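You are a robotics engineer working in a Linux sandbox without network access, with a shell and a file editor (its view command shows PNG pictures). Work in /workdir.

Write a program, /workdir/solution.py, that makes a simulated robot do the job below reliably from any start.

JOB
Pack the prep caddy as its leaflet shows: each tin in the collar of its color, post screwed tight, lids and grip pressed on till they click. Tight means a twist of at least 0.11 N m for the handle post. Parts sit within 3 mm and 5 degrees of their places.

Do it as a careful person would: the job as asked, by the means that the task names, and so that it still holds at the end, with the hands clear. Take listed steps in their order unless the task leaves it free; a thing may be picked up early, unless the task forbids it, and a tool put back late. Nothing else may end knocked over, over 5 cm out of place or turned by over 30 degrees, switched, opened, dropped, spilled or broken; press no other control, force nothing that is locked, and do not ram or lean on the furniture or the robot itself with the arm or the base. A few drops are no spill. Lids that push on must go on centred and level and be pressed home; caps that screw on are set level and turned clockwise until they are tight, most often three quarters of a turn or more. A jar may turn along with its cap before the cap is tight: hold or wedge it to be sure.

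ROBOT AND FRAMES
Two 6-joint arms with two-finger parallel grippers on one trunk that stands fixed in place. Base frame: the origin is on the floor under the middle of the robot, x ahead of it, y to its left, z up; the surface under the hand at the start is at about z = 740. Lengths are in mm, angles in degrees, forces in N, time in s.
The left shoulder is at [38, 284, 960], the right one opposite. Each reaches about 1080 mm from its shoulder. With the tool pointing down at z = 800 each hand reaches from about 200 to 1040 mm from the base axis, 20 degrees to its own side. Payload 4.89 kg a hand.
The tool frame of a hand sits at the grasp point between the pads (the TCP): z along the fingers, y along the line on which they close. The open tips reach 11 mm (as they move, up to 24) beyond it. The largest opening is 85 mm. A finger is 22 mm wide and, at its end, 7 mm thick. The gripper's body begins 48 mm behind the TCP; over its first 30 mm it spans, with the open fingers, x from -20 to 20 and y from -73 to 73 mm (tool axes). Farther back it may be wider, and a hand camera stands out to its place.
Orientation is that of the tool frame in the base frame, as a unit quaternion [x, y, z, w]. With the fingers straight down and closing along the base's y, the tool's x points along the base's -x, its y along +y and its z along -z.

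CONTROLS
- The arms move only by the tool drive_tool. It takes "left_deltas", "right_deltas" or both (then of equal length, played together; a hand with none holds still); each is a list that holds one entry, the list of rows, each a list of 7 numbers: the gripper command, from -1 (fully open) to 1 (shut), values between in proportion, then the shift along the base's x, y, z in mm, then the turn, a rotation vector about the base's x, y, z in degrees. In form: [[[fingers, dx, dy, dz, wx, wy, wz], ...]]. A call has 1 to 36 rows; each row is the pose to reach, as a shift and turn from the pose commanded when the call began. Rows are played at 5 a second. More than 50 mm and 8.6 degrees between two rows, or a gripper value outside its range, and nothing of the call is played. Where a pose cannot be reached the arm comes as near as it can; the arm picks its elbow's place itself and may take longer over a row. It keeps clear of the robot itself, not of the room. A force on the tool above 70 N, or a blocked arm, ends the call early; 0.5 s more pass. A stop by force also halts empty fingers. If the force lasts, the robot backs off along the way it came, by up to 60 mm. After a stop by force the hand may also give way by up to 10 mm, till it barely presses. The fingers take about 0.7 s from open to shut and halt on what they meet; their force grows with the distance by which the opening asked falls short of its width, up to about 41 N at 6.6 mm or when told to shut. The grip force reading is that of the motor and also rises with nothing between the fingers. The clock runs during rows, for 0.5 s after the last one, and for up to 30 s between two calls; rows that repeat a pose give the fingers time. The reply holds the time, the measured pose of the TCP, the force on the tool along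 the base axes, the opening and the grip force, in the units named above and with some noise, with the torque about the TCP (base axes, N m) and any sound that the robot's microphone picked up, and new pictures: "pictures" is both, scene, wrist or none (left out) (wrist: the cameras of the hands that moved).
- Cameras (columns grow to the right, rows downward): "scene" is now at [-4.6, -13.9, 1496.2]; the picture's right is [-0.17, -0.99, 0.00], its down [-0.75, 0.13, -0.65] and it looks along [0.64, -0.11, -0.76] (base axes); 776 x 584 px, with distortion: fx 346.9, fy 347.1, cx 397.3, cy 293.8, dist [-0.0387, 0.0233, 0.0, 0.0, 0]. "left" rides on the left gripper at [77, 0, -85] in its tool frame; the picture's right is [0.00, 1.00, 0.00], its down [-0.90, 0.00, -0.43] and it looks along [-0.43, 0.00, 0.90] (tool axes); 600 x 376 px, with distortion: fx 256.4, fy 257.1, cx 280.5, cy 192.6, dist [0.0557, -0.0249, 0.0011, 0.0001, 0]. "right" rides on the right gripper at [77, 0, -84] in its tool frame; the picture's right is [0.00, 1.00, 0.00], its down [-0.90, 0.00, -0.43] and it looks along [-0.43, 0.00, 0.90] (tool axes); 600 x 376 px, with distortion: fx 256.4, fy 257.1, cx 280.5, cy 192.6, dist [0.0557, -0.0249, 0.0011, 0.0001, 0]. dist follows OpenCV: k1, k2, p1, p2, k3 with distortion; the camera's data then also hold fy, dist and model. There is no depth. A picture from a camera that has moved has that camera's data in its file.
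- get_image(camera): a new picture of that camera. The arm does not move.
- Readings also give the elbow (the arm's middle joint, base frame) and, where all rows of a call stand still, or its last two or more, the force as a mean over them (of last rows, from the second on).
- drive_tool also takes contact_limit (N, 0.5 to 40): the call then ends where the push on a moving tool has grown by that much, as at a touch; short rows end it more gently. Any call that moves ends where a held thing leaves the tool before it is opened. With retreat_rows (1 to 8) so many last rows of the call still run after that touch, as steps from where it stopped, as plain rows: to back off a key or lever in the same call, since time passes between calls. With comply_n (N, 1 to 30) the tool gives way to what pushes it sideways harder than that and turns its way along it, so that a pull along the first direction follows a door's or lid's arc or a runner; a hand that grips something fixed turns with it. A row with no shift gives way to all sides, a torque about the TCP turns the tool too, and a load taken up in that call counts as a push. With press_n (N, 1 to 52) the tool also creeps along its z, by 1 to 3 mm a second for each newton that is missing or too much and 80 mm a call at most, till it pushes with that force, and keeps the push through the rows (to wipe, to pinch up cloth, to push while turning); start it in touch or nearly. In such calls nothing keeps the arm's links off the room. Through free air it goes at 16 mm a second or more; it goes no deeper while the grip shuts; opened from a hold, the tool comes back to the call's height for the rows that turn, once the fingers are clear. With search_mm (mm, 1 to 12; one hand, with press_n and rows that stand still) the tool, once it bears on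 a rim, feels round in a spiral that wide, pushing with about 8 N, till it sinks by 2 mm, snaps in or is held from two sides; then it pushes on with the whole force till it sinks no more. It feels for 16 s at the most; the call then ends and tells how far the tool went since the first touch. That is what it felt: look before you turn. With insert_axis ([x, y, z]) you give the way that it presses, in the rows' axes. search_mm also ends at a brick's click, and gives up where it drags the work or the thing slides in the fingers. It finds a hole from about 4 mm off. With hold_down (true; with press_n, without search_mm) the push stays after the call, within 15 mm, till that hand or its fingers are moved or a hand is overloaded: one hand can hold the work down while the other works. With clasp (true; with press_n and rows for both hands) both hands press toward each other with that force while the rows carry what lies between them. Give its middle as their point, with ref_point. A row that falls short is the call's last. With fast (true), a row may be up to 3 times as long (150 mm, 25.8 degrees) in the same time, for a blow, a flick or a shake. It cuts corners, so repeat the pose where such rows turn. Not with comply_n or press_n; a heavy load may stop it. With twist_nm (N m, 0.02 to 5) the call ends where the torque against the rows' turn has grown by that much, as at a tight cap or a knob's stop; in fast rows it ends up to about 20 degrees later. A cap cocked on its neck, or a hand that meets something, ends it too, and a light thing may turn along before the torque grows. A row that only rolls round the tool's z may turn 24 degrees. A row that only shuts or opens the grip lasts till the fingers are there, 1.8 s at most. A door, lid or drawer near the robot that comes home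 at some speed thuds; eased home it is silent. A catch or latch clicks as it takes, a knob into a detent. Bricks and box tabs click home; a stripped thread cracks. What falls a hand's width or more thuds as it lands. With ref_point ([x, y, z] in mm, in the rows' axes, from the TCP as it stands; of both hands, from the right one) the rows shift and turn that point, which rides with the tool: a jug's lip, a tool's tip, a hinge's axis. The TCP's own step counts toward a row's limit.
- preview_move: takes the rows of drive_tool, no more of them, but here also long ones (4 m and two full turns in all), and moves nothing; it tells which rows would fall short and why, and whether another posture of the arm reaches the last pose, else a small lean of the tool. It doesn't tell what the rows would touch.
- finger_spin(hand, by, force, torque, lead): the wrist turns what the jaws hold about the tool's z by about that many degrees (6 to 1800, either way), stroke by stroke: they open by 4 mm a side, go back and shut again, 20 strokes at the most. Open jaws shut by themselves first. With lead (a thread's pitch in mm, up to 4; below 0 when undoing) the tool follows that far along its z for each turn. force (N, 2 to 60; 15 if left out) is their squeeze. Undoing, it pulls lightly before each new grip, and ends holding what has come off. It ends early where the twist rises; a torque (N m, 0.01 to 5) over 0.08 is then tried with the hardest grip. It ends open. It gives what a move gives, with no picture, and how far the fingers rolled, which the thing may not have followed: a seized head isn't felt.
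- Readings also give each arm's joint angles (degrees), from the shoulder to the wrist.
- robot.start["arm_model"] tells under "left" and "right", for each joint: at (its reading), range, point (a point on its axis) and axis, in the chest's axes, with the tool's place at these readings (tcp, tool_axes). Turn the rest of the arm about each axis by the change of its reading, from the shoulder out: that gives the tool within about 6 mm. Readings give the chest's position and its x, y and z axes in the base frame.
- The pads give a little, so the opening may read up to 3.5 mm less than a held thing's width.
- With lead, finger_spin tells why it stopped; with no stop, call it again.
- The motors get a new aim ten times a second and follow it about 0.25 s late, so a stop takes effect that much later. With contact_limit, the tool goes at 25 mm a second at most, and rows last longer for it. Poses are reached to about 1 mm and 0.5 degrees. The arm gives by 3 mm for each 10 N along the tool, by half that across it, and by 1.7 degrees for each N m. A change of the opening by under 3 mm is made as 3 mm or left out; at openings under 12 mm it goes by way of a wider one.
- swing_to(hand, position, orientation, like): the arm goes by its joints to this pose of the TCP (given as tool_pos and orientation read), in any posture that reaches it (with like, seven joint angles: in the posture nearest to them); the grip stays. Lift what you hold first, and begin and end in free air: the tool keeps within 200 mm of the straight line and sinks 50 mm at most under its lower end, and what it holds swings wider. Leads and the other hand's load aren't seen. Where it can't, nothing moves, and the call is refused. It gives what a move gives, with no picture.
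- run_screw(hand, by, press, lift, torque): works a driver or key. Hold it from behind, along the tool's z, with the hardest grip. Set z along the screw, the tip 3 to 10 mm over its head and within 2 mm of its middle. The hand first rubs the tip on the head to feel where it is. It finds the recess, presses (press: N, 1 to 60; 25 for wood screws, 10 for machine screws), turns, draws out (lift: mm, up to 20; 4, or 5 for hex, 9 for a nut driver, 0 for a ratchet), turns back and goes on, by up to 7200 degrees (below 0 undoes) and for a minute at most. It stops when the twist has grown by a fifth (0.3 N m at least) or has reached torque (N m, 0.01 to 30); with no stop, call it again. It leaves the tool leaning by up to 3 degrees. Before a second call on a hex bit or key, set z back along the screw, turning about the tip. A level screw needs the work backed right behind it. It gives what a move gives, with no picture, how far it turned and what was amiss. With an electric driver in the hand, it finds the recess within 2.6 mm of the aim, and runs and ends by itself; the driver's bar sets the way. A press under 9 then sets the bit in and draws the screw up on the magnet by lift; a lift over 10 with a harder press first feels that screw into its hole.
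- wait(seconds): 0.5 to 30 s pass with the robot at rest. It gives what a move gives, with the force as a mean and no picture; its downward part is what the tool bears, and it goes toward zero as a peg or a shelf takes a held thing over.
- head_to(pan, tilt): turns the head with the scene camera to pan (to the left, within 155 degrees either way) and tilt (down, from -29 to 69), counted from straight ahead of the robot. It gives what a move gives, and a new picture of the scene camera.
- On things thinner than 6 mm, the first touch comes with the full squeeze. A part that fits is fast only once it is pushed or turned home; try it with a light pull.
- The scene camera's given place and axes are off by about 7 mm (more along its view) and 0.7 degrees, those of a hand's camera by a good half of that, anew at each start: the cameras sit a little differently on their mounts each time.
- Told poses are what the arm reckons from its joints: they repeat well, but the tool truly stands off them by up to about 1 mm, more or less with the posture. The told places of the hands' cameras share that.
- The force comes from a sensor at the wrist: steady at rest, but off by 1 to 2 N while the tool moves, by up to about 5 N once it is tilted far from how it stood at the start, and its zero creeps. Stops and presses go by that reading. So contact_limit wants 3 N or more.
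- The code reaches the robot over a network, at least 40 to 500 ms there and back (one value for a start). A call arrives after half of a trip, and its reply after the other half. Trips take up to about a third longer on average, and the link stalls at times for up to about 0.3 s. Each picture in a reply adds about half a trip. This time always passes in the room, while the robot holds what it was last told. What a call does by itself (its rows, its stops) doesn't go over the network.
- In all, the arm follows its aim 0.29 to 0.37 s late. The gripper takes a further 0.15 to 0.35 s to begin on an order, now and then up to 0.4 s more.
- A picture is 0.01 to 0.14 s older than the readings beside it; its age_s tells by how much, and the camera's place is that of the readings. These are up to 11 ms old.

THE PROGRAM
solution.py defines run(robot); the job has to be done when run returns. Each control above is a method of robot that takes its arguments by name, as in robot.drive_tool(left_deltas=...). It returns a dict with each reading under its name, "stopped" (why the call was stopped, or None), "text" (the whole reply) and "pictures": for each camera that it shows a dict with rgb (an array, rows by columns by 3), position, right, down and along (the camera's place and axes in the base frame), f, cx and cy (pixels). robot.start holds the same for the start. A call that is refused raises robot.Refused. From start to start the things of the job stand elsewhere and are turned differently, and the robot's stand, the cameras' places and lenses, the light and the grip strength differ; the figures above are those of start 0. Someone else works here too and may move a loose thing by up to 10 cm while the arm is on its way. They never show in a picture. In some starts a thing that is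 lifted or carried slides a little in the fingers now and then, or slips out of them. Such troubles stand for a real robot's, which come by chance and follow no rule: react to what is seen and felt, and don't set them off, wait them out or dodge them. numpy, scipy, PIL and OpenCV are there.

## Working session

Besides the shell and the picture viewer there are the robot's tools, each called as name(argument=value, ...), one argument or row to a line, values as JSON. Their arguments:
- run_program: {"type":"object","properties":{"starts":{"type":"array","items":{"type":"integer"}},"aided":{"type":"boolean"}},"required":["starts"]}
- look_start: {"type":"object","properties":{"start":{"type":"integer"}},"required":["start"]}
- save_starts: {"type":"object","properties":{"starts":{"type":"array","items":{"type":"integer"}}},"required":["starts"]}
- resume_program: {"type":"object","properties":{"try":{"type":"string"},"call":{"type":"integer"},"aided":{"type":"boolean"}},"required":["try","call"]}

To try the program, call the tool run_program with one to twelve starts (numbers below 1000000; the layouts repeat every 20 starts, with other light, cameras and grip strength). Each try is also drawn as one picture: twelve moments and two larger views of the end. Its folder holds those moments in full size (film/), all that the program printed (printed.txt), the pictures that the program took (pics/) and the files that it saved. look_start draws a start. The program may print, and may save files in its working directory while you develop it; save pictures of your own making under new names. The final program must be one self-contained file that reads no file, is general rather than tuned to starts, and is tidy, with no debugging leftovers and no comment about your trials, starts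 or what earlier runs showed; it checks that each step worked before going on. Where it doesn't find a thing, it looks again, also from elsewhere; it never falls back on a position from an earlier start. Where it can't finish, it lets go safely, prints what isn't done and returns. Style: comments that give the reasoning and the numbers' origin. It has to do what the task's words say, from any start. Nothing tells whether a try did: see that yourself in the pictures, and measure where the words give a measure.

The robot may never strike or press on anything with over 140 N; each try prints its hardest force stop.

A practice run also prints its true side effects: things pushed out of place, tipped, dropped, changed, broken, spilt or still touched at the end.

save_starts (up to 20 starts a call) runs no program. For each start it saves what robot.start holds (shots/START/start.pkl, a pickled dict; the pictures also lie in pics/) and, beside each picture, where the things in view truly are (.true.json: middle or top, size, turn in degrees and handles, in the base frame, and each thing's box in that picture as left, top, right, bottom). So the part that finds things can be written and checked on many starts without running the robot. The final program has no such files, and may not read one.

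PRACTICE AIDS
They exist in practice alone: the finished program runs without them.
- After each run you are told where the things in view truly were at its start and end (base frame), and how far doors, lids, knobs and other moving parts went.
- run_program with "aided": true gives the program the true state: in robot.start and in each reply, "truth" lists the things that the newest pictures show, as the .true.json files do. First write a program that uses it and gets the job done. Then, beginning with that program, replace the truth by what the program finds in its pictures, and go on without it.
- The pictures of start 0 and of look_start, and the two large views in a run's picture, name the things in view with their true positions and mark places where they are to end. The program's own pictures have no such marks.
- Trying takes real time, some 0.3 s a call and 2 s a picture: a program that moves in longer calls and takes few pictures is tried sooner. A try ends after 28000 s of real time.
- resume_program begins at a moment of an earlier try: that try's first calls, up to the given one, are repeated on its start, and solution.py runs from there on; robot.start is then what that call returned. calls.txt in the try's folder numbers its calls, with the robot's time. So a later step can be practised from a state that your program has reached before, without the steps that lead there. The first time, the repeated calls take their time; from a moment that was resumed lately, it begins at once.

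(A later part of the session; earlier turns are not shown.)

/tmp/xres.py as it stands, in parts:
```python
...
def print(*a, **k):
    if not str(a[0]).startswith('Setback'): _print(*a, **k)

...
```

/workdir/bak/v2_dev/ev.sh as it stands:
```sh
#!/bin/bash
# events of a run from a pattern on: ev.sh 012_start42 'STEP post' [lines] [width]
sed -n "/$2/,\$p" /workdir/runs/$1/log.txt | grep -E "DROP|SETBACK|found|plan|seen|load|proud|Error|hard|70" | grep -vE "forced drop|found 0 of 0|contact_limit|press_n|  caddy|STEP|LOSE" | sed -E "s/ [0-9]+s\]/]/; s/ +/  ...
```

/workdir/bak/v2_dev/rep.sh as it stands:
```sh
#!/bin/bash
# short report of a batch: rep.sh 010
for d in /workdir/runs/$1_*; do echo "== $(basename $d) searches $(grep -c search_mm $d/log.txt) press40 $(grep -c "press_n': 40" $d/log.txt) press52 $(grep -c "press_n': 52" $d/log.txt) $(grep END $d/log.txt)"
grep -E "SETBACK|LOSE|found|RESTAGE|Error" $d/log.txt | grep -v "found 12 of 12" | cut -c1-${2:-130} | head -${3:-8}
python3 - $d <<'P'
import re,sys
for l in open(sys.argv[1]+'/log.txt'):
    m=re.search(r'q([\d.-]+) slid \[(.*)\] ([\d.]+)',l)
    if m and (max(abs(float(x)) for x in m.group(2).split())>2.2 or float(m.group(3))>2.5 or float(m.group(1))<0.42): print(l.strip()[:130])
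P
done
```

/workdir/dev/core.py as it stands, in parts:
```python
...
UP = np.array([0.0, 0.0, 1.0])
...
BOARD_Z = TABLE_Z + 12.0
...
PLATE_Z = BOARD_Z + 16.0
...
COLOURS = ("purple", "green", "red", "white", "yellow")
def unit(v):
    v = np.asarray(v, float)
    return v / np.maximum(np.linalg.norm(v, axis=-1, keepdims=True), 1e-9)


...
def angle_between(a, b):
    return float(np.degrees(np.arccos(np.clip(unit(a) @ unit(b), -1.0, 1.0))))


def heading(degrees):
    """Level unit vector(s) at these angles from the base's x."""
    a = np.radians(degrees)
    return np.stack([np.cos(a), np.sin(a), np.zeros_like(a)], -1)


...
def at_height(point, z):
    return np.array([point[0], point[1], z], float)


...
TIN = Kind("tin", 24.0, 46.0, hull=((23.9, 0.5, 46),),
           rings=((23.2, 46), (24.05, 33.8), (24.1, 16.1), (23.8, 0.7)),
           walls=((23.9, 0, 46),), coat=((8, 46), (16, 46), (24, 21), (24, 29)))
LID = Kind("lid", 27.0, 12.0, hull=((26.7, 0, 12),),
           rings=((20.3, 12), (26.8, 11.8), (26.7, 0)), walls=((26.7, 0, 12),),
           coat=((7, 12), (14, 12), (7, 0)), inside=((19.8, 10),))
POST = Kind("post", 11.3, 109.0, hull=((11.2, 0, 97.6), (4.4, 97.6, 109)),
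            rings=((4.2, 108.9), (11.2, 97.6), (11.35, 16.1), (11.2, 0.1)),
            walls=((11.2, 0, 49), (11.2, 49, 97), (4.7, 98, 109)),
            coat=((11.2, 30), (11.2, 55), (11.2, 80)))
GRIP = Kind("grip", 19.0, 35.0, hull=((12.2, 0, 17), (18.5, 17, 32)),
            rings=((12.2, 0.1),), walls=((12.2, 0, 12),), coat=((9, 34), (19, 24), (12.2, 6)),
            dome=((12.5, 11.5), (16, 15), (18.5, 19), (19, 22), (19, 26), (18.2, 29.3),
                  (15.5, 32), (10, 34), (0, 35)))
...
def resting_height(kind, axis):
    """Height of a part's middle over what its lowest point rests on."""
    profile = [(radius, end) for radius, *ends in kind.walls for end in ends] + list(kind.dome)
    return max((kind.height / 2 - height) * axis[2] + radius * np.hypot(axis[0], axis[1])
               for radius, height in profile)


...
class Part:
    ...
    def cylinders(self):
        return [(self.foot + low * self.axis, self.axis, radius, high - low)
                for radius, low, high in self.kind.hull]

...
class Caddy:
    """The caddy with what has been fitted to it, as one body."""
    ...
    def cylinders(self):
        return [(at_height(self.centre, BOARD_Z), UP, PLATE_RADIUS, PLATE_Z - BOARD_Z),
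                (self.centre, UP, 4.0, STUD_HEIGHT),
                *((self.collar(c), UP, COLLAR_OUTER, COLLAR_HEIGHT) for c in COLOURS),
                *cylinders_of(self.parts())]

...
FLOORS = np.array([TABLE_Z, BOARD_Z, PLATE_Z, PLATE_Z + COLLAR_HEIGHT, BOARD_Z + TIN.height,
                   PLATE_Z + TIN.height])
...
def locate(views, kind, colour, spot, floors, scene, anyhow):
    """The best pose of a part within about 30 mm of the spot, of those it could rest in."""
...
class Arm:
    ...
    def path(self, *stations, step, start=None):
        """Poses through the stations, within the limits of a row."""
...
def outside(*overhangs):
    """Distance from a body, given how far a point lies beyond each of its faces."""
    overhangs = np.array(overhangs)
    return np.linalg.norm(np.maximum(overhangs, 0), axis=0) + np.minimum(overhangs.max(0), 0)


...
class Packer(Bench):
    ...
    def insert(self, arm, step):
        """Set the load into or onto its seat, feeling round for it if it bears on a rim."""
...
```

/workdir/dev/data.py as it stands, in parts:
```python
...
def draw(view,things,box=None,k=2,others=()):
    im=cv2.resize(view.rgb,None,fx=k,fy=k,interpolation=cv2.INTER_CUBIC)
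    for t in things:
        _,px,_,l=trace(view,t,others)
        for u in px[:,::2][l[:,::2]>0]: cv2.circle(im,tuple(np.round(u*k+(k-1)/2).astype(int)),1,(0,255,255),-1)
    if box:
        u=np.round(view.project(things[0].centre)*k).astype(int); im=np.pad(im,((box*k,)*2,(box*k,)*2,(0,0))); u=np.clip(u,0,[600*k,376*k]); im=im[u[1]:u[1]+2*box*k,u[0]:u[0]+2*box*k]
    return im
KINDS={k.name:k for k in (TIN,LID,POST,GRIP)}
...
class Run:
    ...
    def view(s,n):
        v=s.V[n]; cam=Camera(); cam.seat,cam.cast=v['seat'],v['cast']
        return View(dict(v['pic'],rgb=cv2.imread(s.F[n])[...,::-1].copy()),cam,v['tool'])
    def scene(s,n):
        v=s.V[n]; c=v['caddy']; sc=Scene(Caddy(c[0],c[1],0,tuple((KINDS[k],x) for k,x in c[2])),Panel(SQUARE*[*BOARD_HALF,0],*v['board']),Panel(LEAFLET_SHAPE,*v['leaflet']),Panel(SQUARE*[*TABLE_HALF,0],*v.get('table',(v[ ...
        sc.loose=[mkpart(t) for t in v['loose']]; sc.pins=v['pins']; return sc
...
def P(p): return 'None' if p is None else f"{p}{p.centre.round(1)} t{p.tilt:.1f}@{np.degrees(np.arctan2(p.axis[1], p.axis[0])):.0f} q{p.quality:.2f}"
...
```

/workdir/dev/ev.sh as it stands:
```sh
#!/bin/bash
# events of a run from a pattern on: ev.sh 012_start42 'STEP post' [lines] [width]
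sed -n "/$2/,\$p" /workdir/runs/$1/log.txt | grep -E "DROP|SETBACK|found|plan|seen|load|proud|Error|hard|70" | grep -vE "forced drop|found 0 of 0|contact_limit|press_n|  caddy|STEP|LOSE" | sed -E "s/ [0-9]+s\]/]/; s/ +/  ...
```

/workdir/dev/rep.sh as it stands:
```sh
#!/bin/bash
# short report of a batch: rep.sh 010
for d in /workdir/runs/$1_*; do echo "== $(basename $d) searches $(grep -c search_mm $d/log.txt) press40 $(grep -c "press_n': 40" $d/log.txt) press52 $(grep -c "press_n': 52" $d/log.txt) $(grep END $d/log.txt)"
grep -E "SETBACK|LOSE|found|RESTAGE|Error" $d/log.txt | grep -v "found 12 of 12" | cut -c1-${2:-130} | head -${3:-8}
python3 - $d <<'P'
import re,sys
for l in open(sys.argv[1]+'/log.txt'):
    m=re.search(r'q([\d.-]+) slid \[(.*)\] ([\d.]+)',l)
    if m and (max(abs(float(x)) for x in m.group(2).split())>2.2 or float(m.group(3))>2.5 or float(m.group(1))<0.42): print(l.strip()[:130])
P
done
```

run_program(
  starts=[53,54,55,56,57,58,59],
  aided=true,
)

```text
start 53: the program ran to its end; ended at 707 s after 302 calls; force stops 0; side effects: none; picture: runs/014_start53/film.png
truly, at the start (base frame, mm): tin of diced onion middle [581.0, 373.0, 775.0], turned 92.0 degrees; tin of diced poblano middle [711.0, 181.0, 775.0], turned 156.0 degrees; tin of diced chile middle [652.0, 265.0, 775.0], turned -114.0 degrees; tin of white beans middle [736.0, 334.0, 775.0], turned -62.0 degrees; tin of minced garlic middle [575.0, 164.0, 775.0], turned -157.0 degrees; window lid middle [513.0, -153.0, 758.0], turned -4.0 degrees; window lid middle [519.0, -242.0, 758.0], turned -81.0 degrees; window lid middle [629.0, -326.0, 758.0], turned -121.0 degrees; window lid middle [505.0, -335.0, 758.0], turned 178.0 degrees; window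 lid middle [752.0, -328.0, 758.0], turned -49.0 degrees; handle post middle [708.0, -155.0, 806.0], turned -90.0 degrees; ball grip middle [632.0, -155.0, 769.0], turned 104.0 degrees; prep caddy middle [623.0, 5.0, 767.0], turned -90.0 degrees; bamboo prep board middle [623.0, 5.0, 752.0], turned -90.0 degrees; caddy leaflet middle [868.0, 5.0, 873.0], turned -90.0 degrees
truly, at the end (base frame, mm): tin of diced onion middle [557.0, 5.0, 791.0], turned 93.0 degrees; tin of diced poblano middle [604.0, -57.0, 791.0], turned 156.0 degrees; tin of diced chile middle [678.0, -33.0, 791.0], turned -116.0 degrees; tin of white beans middle [677.0, 45.0, 791.0], turned -62.0 degrees; tin of minced garlic middle [603.0, 69.0, 791.0], turned -157.0 degrees; window lid middle [677.0, 45.0, 811.0], turned -4.0 degrees; window lid middle [603.0, 69.0, 811.0], turned -81.0 degrees; window lid middle [557.0, 5.0, 811.0], turned -121.0 degrees; window lid middle [678.0, -33.0, 811.0], turned 178.0 degrees; window lid middle [604.0, -57.0, 811.0], turned -50.0 degrees; handle post middle [623.0, 5.0, 823.0], turned -82.0 degrees; ball grip middle [623.0, 5.0, 884.0], turned 104.0 degrees
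The caddy is packed.

start 54: the program ran to its end; ended at 812 s after 333 calls; force stops 0; side effects: none; picture: runs/014_start54/film.png
truly, at the start (base frame, mm): tin of diced onion middle [738.0, 269.0, 775.0], turned -98.0 degrees; tin of diced poblano middle [840.0, 173.0, 775.0], turned -65.0 degrees; tin of diced chile middle [615.0, 325.0, 770.0], turned 132.0 degrees; tin of white beans middle [849.0, 281.0, 775.0], turned -93.0 degrees; tin of minced garlic middle [703.0, 125.0, 775.0], turned -90.0 degrees; window lid middle [688.0, -215.0, 758.0], turned -90.0 degrees; window lid middle [665.0, -295.0, 758.0], turned -160.0 degrees; window lid middle [662.0, -386.0, 758.0], turned -140.0 degrees; window lid middle [755.0, -428.0, 754.0], turned -21.0 degrees; window lid middle [909.0, -406.0, 754.0], turned -125.0 degrees; handle post middle [858.0, -205.0, 806.0], turned -90.0 degrees; ball grip middle [783.0, -243.0, 769.0], turned 4.0 degrees; prep caddy middle [773.0, -45.0, 767.0], turned -90.0 degrees; bamboo prep board middle [773.0, -45.0, 752.0], turned -90.0 degrees
truly, at the end (base frame, mm): tin of diced onion middle [708.0, -45.0, 791.0], turned -98.0 degrees; tin of diced poblano middle [753.0, -107.0, 791.0], turned -65.0 degrees; tin of diced chile middle [826.0, -82.0, 791.0], turned 155.0 degrees; tin of white beans middle [827.0, -5.0, 791.0], turned -93.0 degrees; tin of minced garlic middle [753.0, 18.0, 791.0], turned -89.0 degrees; window lid middle [753.0, -107.0, 811.0], turned -90.0 degrees; window lid middle [826.0, -82.0, 811.0], turned -150.0 degrees; window lid middle [708.0, -45.0, 811.0], turned -130.0 degrees; window lid middle [827.0, -5.0, 811.0], turned -82.0 degrees; window lid middle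 [753.0, 18.0, 811.0], turned -108.0 degrees; handle post middle [773.0, -44.0, 823.0], turned -83.0 degrees; ball grip middle [773.0, -44.0, 884.0], turned 4.0 degrees
Setback: it slipped out of the fingers.
The caddy is packed.

start 55: the program ran to its end; ended at 859 s after 321 calls; force stops 0; side effects: none; picture: runs/014_start55/film.png
truly, at the start (base frame, mm): tin of diced onion middle [592.0, 355.0, 775.0], turned -131.0 degrees; tin of diced poblano middle [814.0, 190.0, 775.0], turned -40.0 degrees; tin of diced chile middle [679.0, 315.0, 775.0], turned 158.0 degrees; tin of white beans middle [823.0, 328.0, 775.0], turned 75.0 degrees; tin of minced garlic middle [714.0, 228.0, 775.0], turned -3.0 degrees; window lid middle [580.0, -156.0, 757.0], turned -93.0 degrees; window lid middle [622.0, -237.0, 758.0], turned 104.0 degrees; window lid middle [627.0, -332.0, 758.0], turned -177.0 degrees; window lid middle [715.0, -288.0, 758.0], turned 10.0 degrees; window lid middle [796.0, -359.0, 758.0], turned 85.0 degrees; handle post middle [808.0, -155.0, 806.0], turned -90.0 degrees; ball grip middle [748.0, -173.0, 769.0], turned 3.0 degrees; prep caddy middle [723.0, 5.0, 767.0], turned -90.0 degrees; bamboo prep board middle [723.0, 5.0, 752.0], turned -90.0 degrees
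truly, at the end (base frame, mm): tin of diced onion middle [657.0, 6.0, 791.0], turned -132.0 degrees; tin of diced poblano middle [703.0, -57.0, 791.0], turned -41.0 degrees; tin of diced chile middle [777.0, -33.0, 791.0], turned 169.0 degrees; tin of white beans middle [777.0, 45.0, 791.0], turned 96.0 degrees; tin of minced garlic middle [703.0, 69.0, 791.0], turned -3.0 degrees; window lid middle [703.0, 69.0, 811.0], turned -100.0 degrees; window lid middle [777.0, 45.0, 811.0], turned 107.0 degrees; window lid middle [703.0, -57.0, 811.0], turned -177.0 degrees; window lid middle [657.0, 6.0, 811.0], turned 10.0 degrees; window lid middle [777.0, -33.0, 811.0], turned 85.0 degrees; handle post middle [723.0, 6.0, 823.0], turned -84.0 degrees; ball grip middle [723.0, 6.0, 884.0], turned 3.0 degrees
Setback: the red tin is no longer where it was.
The caddy is packed.

start 56: the program ran to its end; ended at 2056 s after 500 calls; force stops 0; side effects: none; picture: runs/014_start56/film.png
truly, at the start (base frame, mm): tin of diced onion middle [890.0, 397.0, 775.0], turned -53.0 degrees; tin of diced poblano middle [838.0, 278.0, 775.0], turned -62.0 degrees; tin of diced chile middle [613.0, 366.0, 769.0], turned -28.0 degrees; tin of white beans middle [784.0, 405.0, 775.0], turned -67.0 degrees; tin of minced garlic middle [703.0, 225.0, 775.0], turned -90.0 degrees; window lid middle [656.0, -152.0, 758.0], turned -90.0 degrees; window lid middle [688.0, -269.0, 758.0], turned -37.0 degrees; window lid middle [761.0, -179.0, 758.0], turned -172.0 degrees; window lid middle [867.0, -187.0, 758.0], turned 31.0 degrees; window lid middle [921.0, -297.0, 754.0], turned 60.0 degrees; handle post middle [858.0, -105.0, 806.0], turned -90.0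 degrees; ball grip middle [807.0, -98.0, 769.0], turned 31.0 degrees; prep caddy middle [773.0, 55.0, 767.0], turned -90.0 degrees; bamboo prep board middle [773.0, 55.0, 752.0], turned -90.0 degrees
truly, at the end (base frame, mm): tin of diced onion middle [708.0, 55.0, 791.0], turned -53.0 degrees; tin of diced poblano middle [753.0, -8.0, 791.0], turned -61.0 degrees; tin of diced chile middle [827.0, 17.0, 791.0], turned 47.0 degrees; tin of white beans middle [827.0, 94.0, 791.0], turned -67.0 degrees; tin of minced garlic middle [752.0, 118.0, 791.0], turned -90.0 degrees; window lid middle [753.0, -8.0, 811.0], turned -89.0 degrees; window lid middle [827.0, 94.0, 811.0], turned -36.0 degrees; window lid middle [708.0, 55.0, 811.0], turned -172.0 degrees; window lid middle [827.0, 17.0, 811.0], turned 25.0 degrees; window lid middle [752.0, 118.0, 811.0], turned 44.0 degrees; handle post middle [789.0, 8.0, 783.0], turned 12.0 degrees; ball grip middle [807.0, -98.0, 769.0], turned 31.0 degrees
Setback: it slipped out of the fingers.
Setback: the lid is no longer where it was.
Setback: it slipped out of the fingers.
Setback: it slipped out of the fingers.
Setback: there is no room for the hand.
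Setback: there is no room for the hand.
Setback: there is no room for the hand.
Setback: there is no room for the hand.
Setback: there is no room for the hand.
Setback: there is no room for the hand.
Setback: there is no room for the hand.
Setback: there is no room for the hand.
Setback: there is no room for the hand.
Setback: there is no room for the hand.
Setback: there is no room for the hand.
Setback: there is no room for the hand.
Not done: the post.

start 57: the program ran to its end; ended at 812 s after 312 calls; force stops 0; side effects: none; picture: runs/014_start57/film.png
truly, at the start (base frame, mm): tin of diced onion middle [594.0, 320.0, 775.0], turned 127.0 degrees; tin of diced poblano middle [748.0, 225.0, 775.0], turned -90.0 degrees; tin of diced chile middle [761.0, 383.0, 775.0], turned -24.0 degrees; tin of white beans middle [653.0, 474.0, 764.0], turned -176.0 degrees; tin of minced garlic middle [619.0, 221.0, 775.0], turned 50.0 degrees; window lid middle [537.0, -274.0, 758.0], turned 11.0 degrees; window lid middle [546.0, -145.0, 758.0], turned 31.0 degrees; window lid middle [673.0, -180.0, 758.0], turned -90.0 degrees; window lid middle [618.0, -294.0, 758.0], turned 104.0 degrees; window lid middle [807.0, -279.0, 758.0], turned 46.0 degrees; handle post middle [758.0, -105.0, 806.0], turned -90.0 degrees; ball grip middle [769.0, -161.0, 769.0], turned 163.0 degrees; prep caddy middle [673.0, 55.0, 767.0], turned -90.0 degrees; bamboo prep board middle [673.0, 55.0, 752.0], turned -90.0 degrees; caddy leaflet middle [926.0, 32.0, 873.0], turned -92.0 degrees
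truly, at the end (base frame, mm): tin of diced onion middle [608.0, 56.0, 791.0], turned 127.0 degrees; tin of diced poblano middle [654.0, -7.0, 791.0], turned -90.0 degrees; tin of diced chile middle [727.0, 17.0, 791.0], turned -24.0 degrees; tin of white beans middle [727.0, 95.0, 791.0], turned 106.0 degrees; tin of minced garlic middle [653.0, 117.0, 791.0], turned 69.0 degrees; window lid middle [653.0, 117.0, 811.0], turned 12.0 degrees; window lid middle [654.0, -7.0, 811.0], turned 30.0 degrees; window lid middle [608.0, 56.0, 811.0], turned -90.0 degrees; window lid middle [727.0, 95.0, 811.0], turned 104.0 degrees; window lid middle [727.0, 17.0, 811.0], turned 45.0 degrees; handle post middle [674.0, 55.0, 823.0], turned -84.0 degrees; ball grip middle [674.0, 55.0, 884.0], turned 164.0 degrees
The caddy is packed.

start 58: the program ran to its end; ended at 726 s after 318 calls; force stops 0; side effects: none; picture: runs/014_start58/film.png
truly, at the start (base frame, mm): tin of diced onion middle [641.0, 292.0, 775.0], turned -48.0 degrees; tin of diced poblano middle [864.0, 167.0, 775.0], turned -94.0 degrees; tin of diced chile middle [773.0, 195.0, 775.0], turned -90.0 degrees; tin of white beans middle [931.0, 294.0, 770.0], turned -31.0 degrees; tin of minced garlic middle [703.0, 125.0, 775.0], turned -90.0 degrees; window lid middle [671.0, -250.0, 758.0], turned 29.0 degrees; window lid middle [671.0, -353.0, 758.0], turned -5.0 degrees; window lid middle [773.0, -280.0, 758.0], turned -90.0 degrees; window lid middle [768.0, -370.0, 758.0], turned -90.0 degrees; window lid middle [882.0, -360.0, 758.0], turned -109.0 degrees; handle post middle [858.0, -205.0, 806.0], turned -90.0 degrees; ball grip middle [863.0, -270.0, 769.0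], turned -90.0 degrees; prep caddy middle [773.0, -45.0, 767.0], turned -90.0 degrees; bamboo prep board middle [773.0, -45.0, 752.0], turned -90.0 degrees
truly, at the end (base frame, mm): tin of diced onion middle [707.0, -44.0, 791.0], turned -45.0 degrees; tin of diced poblano middle [753.0, -107.0, 791.0], turned -94.0 degrees; tin of diced chile middle [827.0, -83.0, 791.0], turned -90.0 degrees; tin of white beans middle [827.0, -5.0, 791.0], turned -28.0 degrees; tin of minced garlic middle [753.0, 18.0, 791.0], turned -90.0 degrees; window lid middle [707.0, -44.0, 811.0], turned 28.0 degrees; window lid middle [753.0, -107.0, 811.0], turned -5.0 degrees; window lid middle [827.0, -5.0, 811.0], turned -90.0 degrees; window lid middle [827.0, -83.0, 811.0], turned -90.0 degrees; window lid middle [753.0, 18.0, 811.0], turned -108.0 degrees; handle post middle [773.0, -45.0, 823.0], turned -84.0 degrees; ball grip middle [773.0, -45.0, 884.0], turned -90.0 degrees
Setback: the lid is no longer where it was.
The caddy is packed.

start 59: the program ran to its end; ended at 905 s after 342 calls; force stops 0; side effects: none; picture: runs/014_start59/film.png
truly, at the start (base frame, mm): tin of diced onion middle [627.0, 242.0, 775.0], turned 58.0 degrees; tin of diced poblano middle [798.0, 125.0, 775.0], turned -90.0 degrees; tin of diced chile middle [674.0, 321.0, 775.0], turned -164.0 degrees; tin of white beans middle [752.0, 242.0, 775.0], turned -40.0 degrees; tin of minced garlic middle [653.0, 125.0, 775.0], turned -90.0 degrees; window lid middle [568.0, -161.0, 754.0], turned 175.0 degrees; window lid middle [622.0, -372.0, 758.0], turned 84.0 degrees; window lid middle [827.0, -281.0, 758.0], turned -93.0 degrees; window lid middle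 [704.0, -395.0, 758.0], turned -41.0 degrees; window lid middle [633.0, -249.0, 758.0], turned 111.0 degrees; handle post middle [808.0, -205.0, 806.0], turned -90.0 degrees; ball grip middle [749.0, -201.0, 769.0], turned -37.0 degrees; prep caddy middle [723.0, -45.0, 767.0], turned -90.0 degrees; bamboo prep board middle [723.0, -45.0, 752.0], turned -90.0 degrees
truly, at the end (base frame, mm): tin of diced onion middle [658.0, -44.0, 791.0], turned 72.0 degrees; tin of diced poblano middle [703.0, -107.0, 791.0], turned -92.0 degrees; tin of diced chile middle [777.0, -83.0, 791.0], turned -164.0 degrees; tin of white beans middle [777.0, -5.0, 791.0], turned -40.0 degrees; tin of minced garlic middle [703.0, 19.0, 791.0], turned -34.0 degrees; window lid middle [777.0, -83.0, 811.0], turned 176.0 degrees; window lid middle [777.0, -5.0, 811.0], turned 84.0 degrees; window lid middle [703.0, -107.0, 811.0], turned -93.0 degrees; window lid middle [703.0, 19.0, 811.0], turned -41.0 degrees; window lid middle [658.0, -44.0, 811.0], turned 110.0 degrees; handle post middle [723.0, -45.0, 823.0], turned -84.0 degrees; ball grip middle [723.0, -45.0, 884.0], turned -37.0 degrees
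Setback: it slipped out of the fingers.
Setback: the green tin is no longer where it was.
The caddy is packed.
```

```bash
cd /workdir; dev/rep.sh 014 130 6; grep -l leant runs/014*/log.txt; dev/ev.sh 014_start56 'STEP post' 24 150; grep -h "^\[.*board" runs/014*/log.txt | cut -c1-160
```

```text
== 014_start53 searches 0 press40 0 press52 0 [302 707s] END cpu 83 pics 72
[54 107s] found 0 of 0 in 14 
[81 190s]   load red tin[676.6 -34.4 812.1] t0.2@70 q0.79 slid [-0.6 -0.1  4.9] 0.2 gap 47.7
== 014_start54 searches 1 press40 0 press52 0 [333 812s] END cpu 90 pics 83
[52 105s] found 0 of 0 in 14 
[253 550s]   SETBACK it slipped out of the fingers ['travel', 'move', 'play', 'take']
[262 571s] found 1 of 1 in 3 lid[ 857.5 -329.7  758. ] t0.0@-13 q0.62
[262 571s] found 0 of 0 in 3 
== 014_start55 searches 1 press40 0 press52 0 [321 859s] END cpu 90 pics 79
[54 120s] found 0 of 0 in 14 
[91 226s]   LOSE red tin[677.8 314.9 775. ] t0.0@30 q0.68
[91 226s]   SETBACK the red tin is no longer where it was ['attempt', 'advance', 'pick', 'update']
[99 247s] found 1 of 1 in 3 red tin[741.9 265.5 775. ] t0.0@157 q0.78
[99 247s] found 0 of 0 in 3 
[110 282s]   load red tin[776.6 -33.2 812.2] t2.7@166 q0.81 slid [-0.7  0.5  4.9] 2.7 gap 47.7
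== 014_start56 searches 0 press40 0 press52 0 [500 2056s] END cpu 1972 pics 166
[52 118s] found 0 of 0 in 14 
[130 323s]   SETBACK it slipped out of the fingers ['travel', 'move', 'play', 'take']
[139 345s] found 1 of 1 in 3 red tin[566.1 352.8 763.9] t90.0@-180 q0.60
[139 345s] found 0 of 0 in 3 
[267 642s]   LOSE lid[ 920.8 -297.3  753.2] t17.9@-15 q0.64
[267 642s]   SETBACK the lid is no longer where it was ['attempt', 'advance', 'pick', 'update']
[154 407s]   load red tin[824.2  14.4 811.1] t0.3@-175 q0.77 slid [-2.6  0.4  5.6] 0.3 gap 47.5
== 014_start57 searches 2 press40 0 press52 0 [312 812s] END cpu 84 pics 75
[54 113s] found 0 of 0 in 14 
== 014_start58 searches 0 press40 0 press52 0 [318 726s] END cpu 82 pics 79
[53 101s] found 0 of 0 in 14 
[191 386s]   LOSE lid[ 882.6 -359.1  758. ] t0.0@-146 q0.61
[191 386s]   SETBACK the lid is no longer where it was ['attempt', 'advance', 'pick', 'update']
[199 404s] found 1 of 1 in 3 lid[ 848.1 -326.1  758. ] t0.0@-78 q0.65
[199 404s] found 0 of 0 in 3 
[112 241s]   load purple tin[706.2 -45.2 810. ] t1.9@1 q0.82 slid [-0.2  0.3  7.2] 1.9 gap 47.2
== 014_start59 searches 1 press40 0 press52 0 [342 905s] END cpu 118 pics 86
[52 114s] found 0 of 0 in 14 
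[62 166s]   SETBACK it slipped out of the fingers ['travel', 'move', 'play', 'take']
[71 187s] found 1 of 1 in 3 yellow tin[702.6  16.2 798.9] t33.4@-73 q0.72
[71 187s] found 0 of 0 in 3 
[96 264s]   LOSE green tin[797.  125.7 775. ] t0.0@-47 q0.72
[96 264s]   SETBACK the green tin is no longer where it was ['attempt', 'advance', 'pick', 'update']
[320] seen post[ 857.6 -105.1 806.5] t0.0@5 q0.68 d [0.1 0.2 0. ]
[320] plan right lean0 yaw0 gap 44.6 cost 0 
[323] seen post[ 857.8 -105.2 806.5] t0.0@34 q0.77 d [ 0.2 -0.1 0. ]
[328] SETBACK it slipped out of the fingers ['play', 'take']
[337] found 1 of 1 in 3 post[790. 7.9 779.2] t90.0@105 q0.45
[343] seen post[788.8 7.7 782.4] t86.0@106 q0.55 d [-1.2 -0.2 3.2]
[343] plan DRAG [ 13.6 -48.1 -0. ]
[343] SETBACK there is no room for the hand ['pressing_pose', 'handiest']
[350] found 1 of 1 in 3 post[789.2 7.8 779.2] t90.0@105 q0.44
[356] seen post[788.8 7.8 782.3] t85.8@106 q0.55 d [-0.4 -0. 3.1]
[356] plan DRAG [ 13.6 -48.1 -0. ]
[356] SETBACK there is no room for the hand ['pressing_pose', 'handiest']
[363] found 1 of 1 in 3 post[788.8 7.6 779.2] t90.0@106 q0.44
[369] seen post[788.3 7.6 779.2] t90.0@106 q0.46 d [-0.6 -0. -0. ]
[369] plan DRAG [ 14.1 -48. -0. ]
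[369] SETBACK there is no room for the hand ['pressing_pose', 'handiest']
[376] found 1 of 1 in 3 post[788.9 7.7 781.7] t85.6@106 q0.53
[382] seen post[788.7 7.8 782.6] t85.6@106 q0.56 d [-0.2 0. 0.9]
[382] plan DRAG [ 13.6 -48.1 -0. ]
[382] SETBACK there is no room for the hand ['pressing_pose', 'handiest']
[389] found 1 of 1 in 3 post[786.3 7.1 779.2] t90.0@109 q0.40
[395] seen post[790.3 8. 779.2] t90.0@104 q0.45 d [4. 0.9 0. ]
[395] plan DRAG [ 12.1 -48.5 -0. ]
[395] SETBACK there is no room for the hand ['pressing_pose', 'handiest']
[54 107s] board [623.4   4.6 752. ] leaflet [772.6   4.1 740. ] 0.76 table [-29.1  -1.8 -12. ] 0.1 0.46
[52 105s] board [771.1 -46.5 752. ] leaflet [938.9 -22.1 740. ] 0.72 table [-24.   -1.7 -12. ] 0.5 0.51
[54 120s] board [721.2   2.9 752. ] leaflet [880.8 -75.9 740. ] 0.73 table [-25.9  -1.8 -12. ] -0.1 0.46
[52 118s] board [770.1  54.3 752. ] leaflet [932.7  36.3 740. ] 0.67 table [-34.5  -3.1 -12. ] 0.8 0.44
[54 113s] board [671.2  53.9 752. ] leaflet [832.9  36.2 740. ] 0.64 table [-22.   15.8 -12. ] -0.2 0.41
[53 101s] board [771.7 -47.4 752. ] leaflet [932.8 -34.9 740. ] 0.82 table [-30.5   5.6 -12. ] 0.4 0.62
[52 114s] board [721.9 -45.3 752. ] leaflet [886.6 -36.  740. ] 0.73 table [-21.9  -6.7 -12. ] 0.9 0.51
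```

View /workdir/runs/014_start56/film.png

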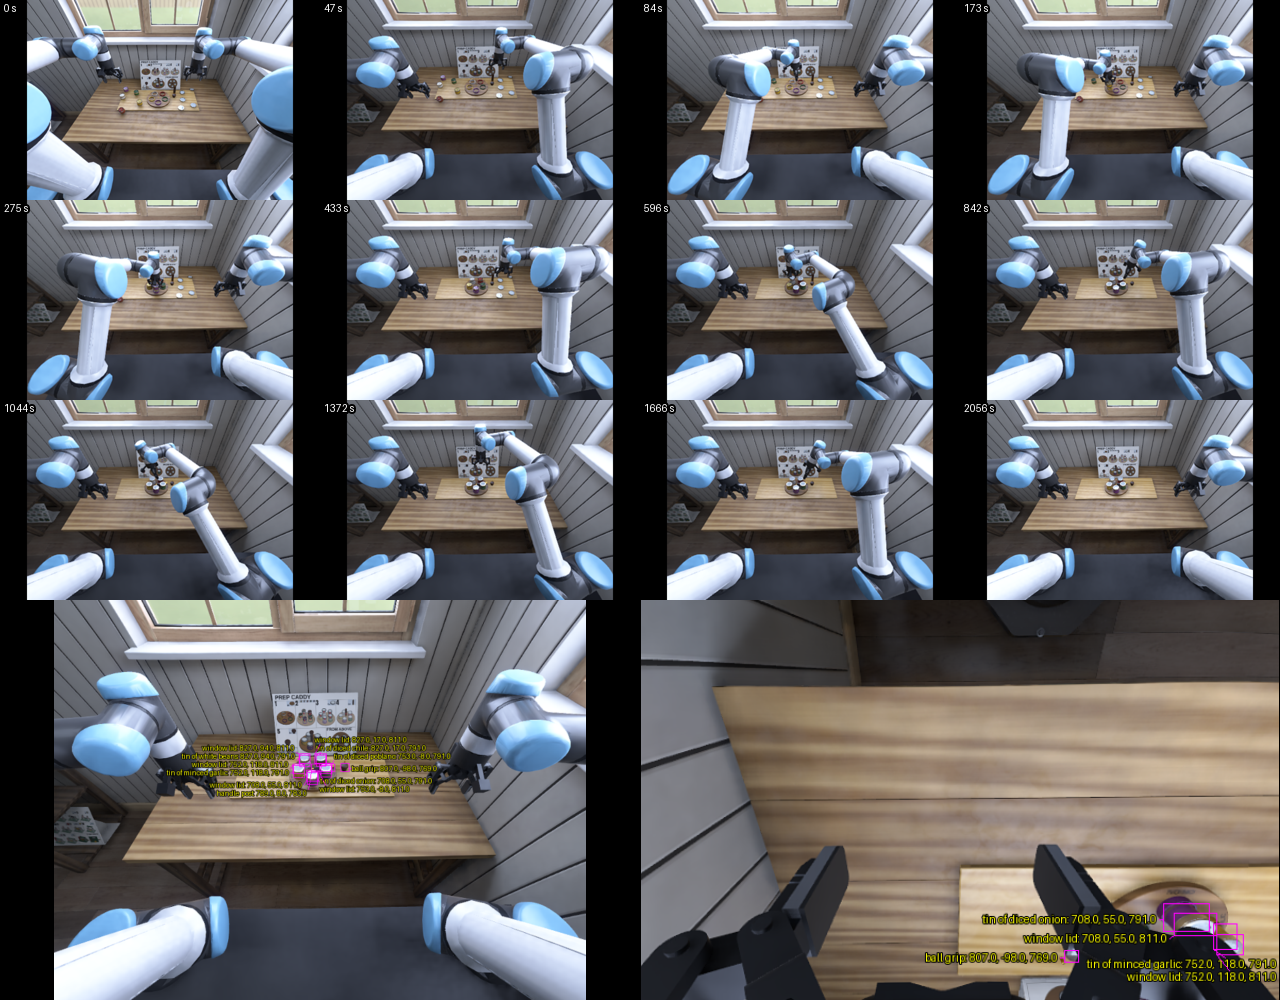

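```bash
cd /workdir && sed -n '/STEP post/,$p' runs/014_start56/log.txt | head -12 | cut -c1-330; cat dev/mont.py; python - <<'E'
import sys; sys.path.insert(0,'dev')
from data import *
r=Run('014_start56'); ns=[n for n in r.V if 337<n<=343]; print(ns)
ims=[]
for n in ns:
    v=r.view(n); sc=r.scene(n); p=[p for p in sc.loose if p.kind is POST]
    ims.append(draw(v,p,box=70,k=3))
cv2.imwrite('/tmp/a.png',np.hstack(ims)[...,::-1])
E
```

```text
[317 759s] STEP post None post[ 857.5 -105.3  806.5] t0.0@-52 q0.59
[320 766s]   seen post[ 857.6 -105.1  806.5] t0.0@5 q0.68 d [0.1 0.2 0. ]
[320 766s]   plan right lean0 yaw0 gap 44.6 cost 0 
[323 770s]   seen post[ 857.8 -105.2  806.5] t0.0@34 q0.77 d [ 0.2 -0.1  0. ]
[325 777s]      r {'contact_limit': 5.0} [857.6, -105.5, 839.0] F [-0.4, 0.6, 0.8] gap 45.2 
[328 785s]      r {} [784.0, 35.0, 931.8] F [-0.4, 0.2, 0.4] gap 0.0 stopped in row 13 (right hand): the held thing left the tool; the commanded pose is now the measured one
[328 785s]   SETBACK it slipped out of the fingers ['travel', 'move', 'play', 'take']
[337 807s] found 1 of 1 in 3 post[790.    7.9 779.2] t90.0@105 q0.45
[337 807s] found 0 of 0 in 3 
[337 807s] STEP post None post[790.    7.9 779.2] t90.0@105 q0.45
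[343 855s]   seen post[788.8   7.7 782.4] t86.0@106 q0.55 d [-1.2 -0.2  3.2]
[343 855s]   plan DRAG [ 13.6 -48.1  -0. ]
import cv2, numpy as np
def mont(ims, cols, path, scale=1.0, rgb=True):
    ims=[cv2.resize(i,None,fx=scale,fy=scale,interpolation=cv2.INTER_CUBIC if scale>1 else cv2.INTER_AREA) if scale!=1 else i for i in ims]
    H=max(i.shape[0] for i in ims); W=max(i.shape[1] for i in ims)
    rows=(len(ims)+cols-1)//cols
    out=np.zeros((rows*H,cols*W,3),np.uint8)
    for k,i in enumerate(ims): out[k//cols*H:k//cols*H+i.shape[0],k%cols*W:k%cols*W+i.shape[1]]=i
    cv2.imwrite(path,out[...,::-1] if rgb else out)
[339, 341, 343]
```

View /tmp/a.png

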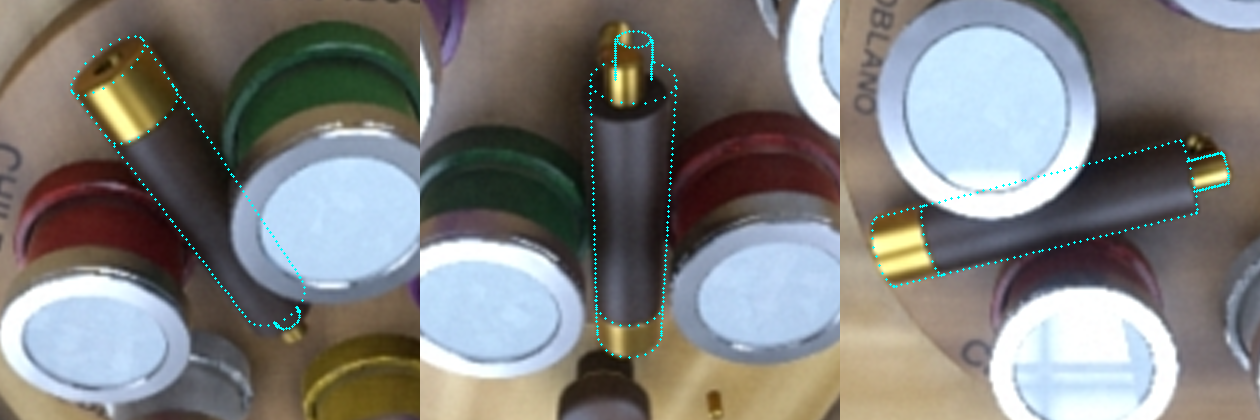

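```bash
cd /workdir && which gcc cc g++ clang tcc; cat dev/tmc.py; cat > /tmp/prof.py <<'E'
import sys; sys.path.insert(0,'dev')
from data import *
import cProfile,pstats
r=Run('014_start56'); ns=[333,335,337]; V=[r.view(n) for n in ns]; sc=r.scene(337)
pr=cProfile.Profile(); pr.enable(); print(P(locate(V,POST,'brown',np.array([790,10,770.]),FLOORS[1:],sc,True))); pr.disable()
pstats.Stats(pr).sort_stats('cumtime').print_stats(10)
E
python /tmp/prof.py | grep -v '^$' | cut -c1-140 | head -18
```

```text
from tplan import *
rng=np.random.default_rng(int(sys.argv[1])); from collections import Counter; C=Counter()
for it in range(int(sys.argv[2])):
    s=int(rng.integers(20)); r=Rb(); r.start=pickle.load(open(f'shots/{s}/start.pkl','rb')); arms=[Arm(r,'right'),Arm(r,'left')]; sc=mkscene(s)
    kind,tilt=[(TIN,90),(TIN,180),(LID,180),(POST,90),(GRIP,72),(GRIP,100)][it%6]
    k=rng.choice([i for i,x in enumerate(STEPS) if x[0] is kind])
    for job in STEPS[:k+1]:
        seat=sc.caddy.seat(*job); part=[p for p in sc.loose if (p.kind,p.colour)==(seat.kind,seat.colour)][0]; sc.loose.remove(part)
    sc.caddy.fitted=STEPS[:k]
    while True:
        a=np.sin(np.radians(tilt))*heading(rng.uniform(0,360))+np.cos(np.radians(tilt))*UP; t=rng.random()*.6; p=part.centre*(1-t)+t*seat.centre+rng.normal(0,70,3)
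        q=part.posed(at_height(p,(TABLE_Z if sc.beyond_board(p)>0 else BOARD_Z)+(resting_height(kind,a) if kind is not GRIP else 18)),a); pts=part_balls(q)[:,:3]
        if sc.from_things(pts).min()>0 and (kind is GRIP or sc.above_floor(pts).min()>-1) and sc.from_walls(pts).min()>0: break
    sc.loose.append(q); part=q; n=0
    for i in range(4):
        pl=plan_fitting(sc,arms,part,seat)
        if pl: break
        pl=plan_restaging(sc,arms,part,seat); n+=1
        if not pl: break
        sc.loose[-1]=part=pl.goal
    C[kind.name,tilt,n if pl else 'NO']+=1
    if not pl: print(s,P(q),(q.centre-sc.caddy.centre)[:2].round(),'free',sc.from_things(pts,q).min().round(),n)
print(sorted(C.items(),key=str))
post[789.3   7.8 781.8] t85.5@106 q0.53
         12888097 function calls (12882434 primitive calls) in 35.596 seconds
   Ordered by: cumulative time
   List reduced from 298 to 10 due to restriction <10>
   ncalls  tottime  percall  cumtime  percall filename:lineno(function)
        1    0.023    0.023   35.595   35.595 /workdir/dev/core.py:693(locate)
     1810    2.780    0.002   34.576    0.019 /workdir/dev/core.py:642(sweep)
     5646    0.279    0.000   19.880    0.004 /workdir/dev/core.py:413(trace)
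    11313    6.188    0.001   10.440    0.001 /workdir/dev/core.py:257(hidden)
    17232    8.017    0.000    9.131    0.001 /workdir/dev/core.py:184(project)
     5646    0.772    0.000    6.160    0.001 /workdir/dev/core.py:317(outline)
   685157    3.558    0.000    3.558    0.000 {method 'reduce' of 'numpy.ufunc' objects}
   357831    0.149    0.000    3.160    0.000 {method 'sum' of 'numpy.ndarray' objects}
    11337    0.094    0.000    2.426    0.000 /workdir/dev/core.py:201(sample)which: no gcc in (/usr/local/sbin:/usr/local/bin:/usr/sbin:/usr/bin:/sbin:/bin)
which: no cc in (/usr/local/sbin:/usr/local/bin:/usr/sbin:/usr/bin:/sbin:/bin)
which: no g++ in (/usr/local/sbin:/usr/local/bin:/usr/sbin:/usr/bin:/sbin:/bin)
which: no clang in (/usr/local/sbin:/usr/local/bin:/usr/sbin:/usr/bin:/sbin:/bin)
which: no tcc in (/usr/local/sbin:/usr/local/bin:/usr/sbin:/usr/bin:/sbin:/bin)
```

```bash
cd /workdir && cat dev/tplan.py | head -30; cat > dev/fall.py <<'E'
# rough rigid-body drops over the caddy (caddy frame) -> dev/falls_<kind>.pkl
from data import *
kind=KINDS[sys.argv[1]]; N=int(sys.argv[2]); rng=np.random.default_rng(1)
ring=lambda r,h,n,s=1.5:[(np.cos(a)*(r-s),np.sin(a)*(r-s),h-kind.height/2,s) for a in np.arange(n)*2*np.pi/n]
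B={POST:[(0,0,h-54.5,11.3) for h in np.linspace(11.3,86,12)]+ring(11.3,1.5,8)+ring(11.3,96,8)+[(0,0,50,4.5)],
   GRIP:ring(12.2,1.5,10)+ring(19,24,14,9)+[(0,0,4,13.5),(0,0,-5,12.2)],
   LID:ring(27,2,16,2)+ring(27,10,16,2)+ring(18,8,6,4)+[(0,0,2,4)],
   TIN:ring(24,2,14,2)+ring(24,44,14,2)+[(0,0,0,23)]+ring(24,11,8,11)+ring(24,35,8,11)}[kind]; B=np.array(B)
cad=Caddy(np.array([0,0,PLATE_Z]),180.); cyl=np.zeros((N,18,5)); cyl[...,0]=5000; x=np.zeros((N,3)); v=x.copy(); meta=[]
for i in range(N):
    k=rng.integers(5); cols=list(rng.permutation(COLOURS)); tins=tuple((TIN,c) for c in cols); lids=tuple((LID,c) for c in cols)
    fitted,step={TIN:(tins[:k],tins[k]),LID:(tins+lids[:k],lids[k]),POST:(tins+lids,(POST,None)),GRIP:(tins+lids+((POST,None),),(GRIP,None))}[kind]
    c=replace(cad,fitted=fitted)
    for j,(f,a,r,l) in enumerate(c.cylinders()[:18]): cyl[i,j]=(f[0],f[1],f[2]+l/2,r,l/2)
    seat=c.seat(*step); d=heading((90 if kind is TIN else -90)+rng.uniform(-45,45)); s=rng.uniform(0,130)*rng.random()**.3
    x[i]=at_height(seat.centre+s*d,{TIN:830,LID:838,POST:845,GRIP:900}[kind]+kind.height/2); v[i]=-d*min(150,14*np.sqrt(s))+rng.normal(0,10,3)
    meta.append(([(a.name,str(b) if b else None) for a,b in fitted],step[1] and str(step[1])))
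R=np.tile(np.eye(3),(N,1,1)); w=rng.normal(0,1.,(N,3)); r=kind.radius*(.85 if kind is GRIP else 1); I=np.array([(3*r*r+kind.height**2)/12]*2+[r*r/2]); dt=3e-4; K=6e4
for it in range(5000):
    p=x[:,None]+B[:,:3]@R.transpose(0,2,1)
    if it%8==0:
        dx=p[:,:,None,0]-cyl[:,None,:,0]; dy=p[:,:,None,1]-cyl[:,None,:,1]
        near=np.maximum(np.hypot(dx,dy)-cyl[:,None,:,3],abs(p[:,:,None,2]-cyl[:,None,:,2])-cyl[:,None,:,4])<B[None,:,3,None]+4; ii,jj,kk=np.nonzero(near)
    q=p[ii,jj]-cyl[ii,kk,:3]; rr=np.hypot(q[:,0],q[:,1])+1e-9; a=rr-cyl[ii,kk,3]; b=abs(q[:,2])-cyl[ii,kk,4]
    ins=(a<0)&(b<0); wa=np.where(ins,a>b,np.maximum(a,0)); wb=np.where(ins,a<=b,np.maximum(b,0))
    n=unit(np.c_[q[:,0]/rr*wa,q[:,1]/rr*wa,np.sign(q[:,2])*wb]); pen=B[jj,3]-outside(a,b)
    i2,j2=np.nonzero(p[...,2]-B[:,3]<BOARD_Z); m=pen>0
    i=np.r_[ii[m],i2]; j=np.r_[jj[m],j2]; n=np.r_[n[m],np.tile(UP,(len(i2),1))]; pen=np.r_[pen[m],BOARD_Z+B[j2,3]-p[i2,j2,2]]
    arm=p[i,j]-n*B[j,3:]-x[i]; u=v[i]+np.cross(w[i],arm); un=(u*n).sum(1); ut=u-un[:,None]*n; cnt=np.bincount(i,minlength=N)[i]
    fn=np.maximum(K*pen-330*un,0)/cnt; sp=np.linalg.norm(ut,axis=1)+1e-6; f=n*fn[:,None]-ut*np.minimum(.5*fn/sp,700/cnt)[:,None]
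    F=np.zeros((N,3)); T=F.copy(); np.add.at(F,i,f); np.add.at(T,i,np.cross(arm,f)); v+=dt*(F-9810*UP)
    wb_=np.einsum('nji,nj->ni',R,w); Tb=np.einsum('nji,nj->ni',R,T); wb_+=dt*(Tb-np.cross(wb_,I*wb_))/I; w=np.einsum('nij,nj->ni',R,wb_)*(1-dt*(3 if it<3000 else 25))
    x+=dt*v; R=Rotation.from_rotvec(w*dt).as_matrix()@R
out=[(*meta[i],x[i],R[i,:,2]) for i in range(N)]; pickle.dump(out,open(f'dev/falls_{kind.name}.pkl','wb'))
from collections import Counter
print(kind.name,sorted(Counter((int(min(np.hypot(*x[i,:2]),140)//35*35),int(round(angle_between(R[i,:,2],UP)/30)*30),int(round((x[i,2]-resting_height(kind,R[i,:,2])-752)/16)*16+752)) for i in range(N)).items()))
E
export OMP_NUM_THREADS=1; time ( (python dev/fall.py post 120; python dev/fall.py lid 120) & (python dev/fall.py grip 120; python dev/fall.py tin 120); wait )
```

```text
from data import *
class Rb: pass
def mkscene(s):
    T=truth(s); post=[t for t in T if 'post' in t['name']][0]; c=at_height(np.array(post['centre'])+[-85,160,0],PLATE_Z)
    sc=Scene(Caddy(c,180.),None,None,Panel(SQUARE*[*TABLE_HALF,0],at_height(c-[30,0,0],TABLE_Z))); sc.board=Panel(SQUARE*[*BOARD_HALF,0],at_height(c,BOARD_Z)); sc.leaflet=Panel(LEAFLET_SHAPE,at_height(c+[150,0,0],TABLE_Z))
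    for t in T:
        n=t['name'].split()[-1]
        if n=='leaflet': sc.leaflet.centre=at_height(np.array(t['centre'])-[95,0,0],TABLE_Z)
        if n not in NAMES: continue
        p=np.array(t['centre']); d=abs(p-c)[:2]-BOARD_HALF; o=np.zeros(3); o[d.argmax()]=np.sign((p-c)[d.argmax()])
        a=np.radians(t['tilt']); sc.loose.append(Part(*NAMES[n],p,np.sin(a)*o+np.cos(a)*UP))
    return sc
def desc(pl,part):
    f=lambda R:f"l{angle_between(R[:,2],-UP):.0f}y{np.degrees(np.arctan2(-R[0,1],R[1,1])):.0f}"
    return f"{pl.arm.name[0]}:{f(pl.axes)} g{pl.gap:.0f} c{pl.cost:.0f}"
if __name__=='__main__':
  for s in range(20):
    r=Rb(); r.start=pickle.load(open(f'shots/{s}/start.pkl','rb')); arms=[Arm(r,'left'),Arm(r,'right')]; sc=mkscene(s); o=[]; t0=time.time()
    if s==0: print(arms[1].linkage.solve(np.array([[720,-30.7,960.6]]),downward(0,45)[None])[0],'[26.1, 33.4, 0.0, 96.2, 171.4, 108.1, 19.3]')
    for job in [(TIN,c) for c in COLOURS]+[(LID,c) for c in COLOURS]+[(POST,None),(GRIP,None)]:
        seat=sc.caddy.seat(*job); part=[p for p in sc.loose if (p.kind,p.colour)==(seat.kind,seat.colour)][0]; txt=f'{part}(T{part.tilt:.0f})'
        for i in range(4):
            pl=plan_fitting(sc,arms,part,seat)
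            if pl: txt+=' '+desc(pl,part); break
            pl=plan_restaging(sc,arms,part,seat)
            if not pl: txt+=' NOPLAN'; break
            txt+=' via '+desc(pl,part)+str((pl.goal.centre-sc.caddy.centre).round()); k=sc.loose.index(part); sc.loose[k]=part=pl.goal
        if not pl or pl.cost>45 or 'via' in txt or pl.arm.side*(part.centre[1]-sc.caddy.centre[1])<0: o.append(txt)
        sc.loose.remove(part); sc.caddy.fitted+=(job,)
    print(s,round(time.time()-t0,1),'; '.join(o))
grip [((0, 0, 768), 7), ((0, 0, 800), 1), ((0, 0, 864), 1), ((0, 30, 768), 2), ((0, 30, 800), 2), ((0, 60, 768), 30), ((0, 60, 800), 5), ((0, 90, 768), 1), ((0, 90, 784), 10), ((0, 90, 800), 5), ((0, 120, 768), 1), ((0, 150, 768), 4), ((35, 0, 816), 6), ((35, 30, 800), 4), ((35, 60, 816), 3), ((35, 90, 768), 1), ((35, 180, 816), 3), ((70, 0, 768), 1), ((70, 0, 816), 1), ((70, 60, 768), 5), ((140, 0, 752), 1), ((140, 60, 752), 23), ((140, 180, 752), 3)]
post [((0, 0, 768), 10), ((0, 60, 768), 10), ((0, 90, 768), 36), ((0, 90, 816), 6), ((0, 120, 768), 3), ((35, 0, 816), 6), ((35, 90, 768), 25), ((35, 90, 816), 1), ((70, 0, 768), 3), ((70, 90, 768), 4), ((140, 90, 752), 16)]
tin [((0, 30, 768), 3), ((0, 60, 768), 3), ((0, 90, 768), 11), ((35, 0, 768), 2), ((35, 0, 784), 23), ((35, 0, 816), 2), ((35, 30, 768), 1), ((35, 90, 784), 1), ((70, 0, 784), 7), ((70, 30, 768), 2), ((70, 90, 768), 1), ((70, 90, 784), 1), ((105, 0, 752), 3), ((105, 90, 752), 1), ((140, 0, 752), 6), ((140, 90, 752), 35), ((140, 180, 752), 18)]
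lid [((0, 0, 768), 3), ((0, 60, 768), 1), ((0, 90, 768), 3), ((0, 150, 768), 1), ((0, 180, 768), 9), ((35, 0, 800), 13), ((35, 0, 816), 5), ((35, 30, 800), 5), ((35, 30, 816), 1), ((70, 0, 768), 4), ((70, 0, 800), 3), ((70, 30, 768), 2), ((70, 30, 800), 4), ((70, 60, 768), 9), ((70, 90, 768), 4), ((70, 120, 768), 2), ((70, 150, 768), 1), ((70, 180, 768), 4), ((105, 0, 768), 2), ((105, 30, 752), 20), ((105, 150, 752), 20), ((140, 0, 752), 1), ((140, 180, 752), 3)]
real	0m9.713s
user	0m17.883s
sys	0m1.068s
```

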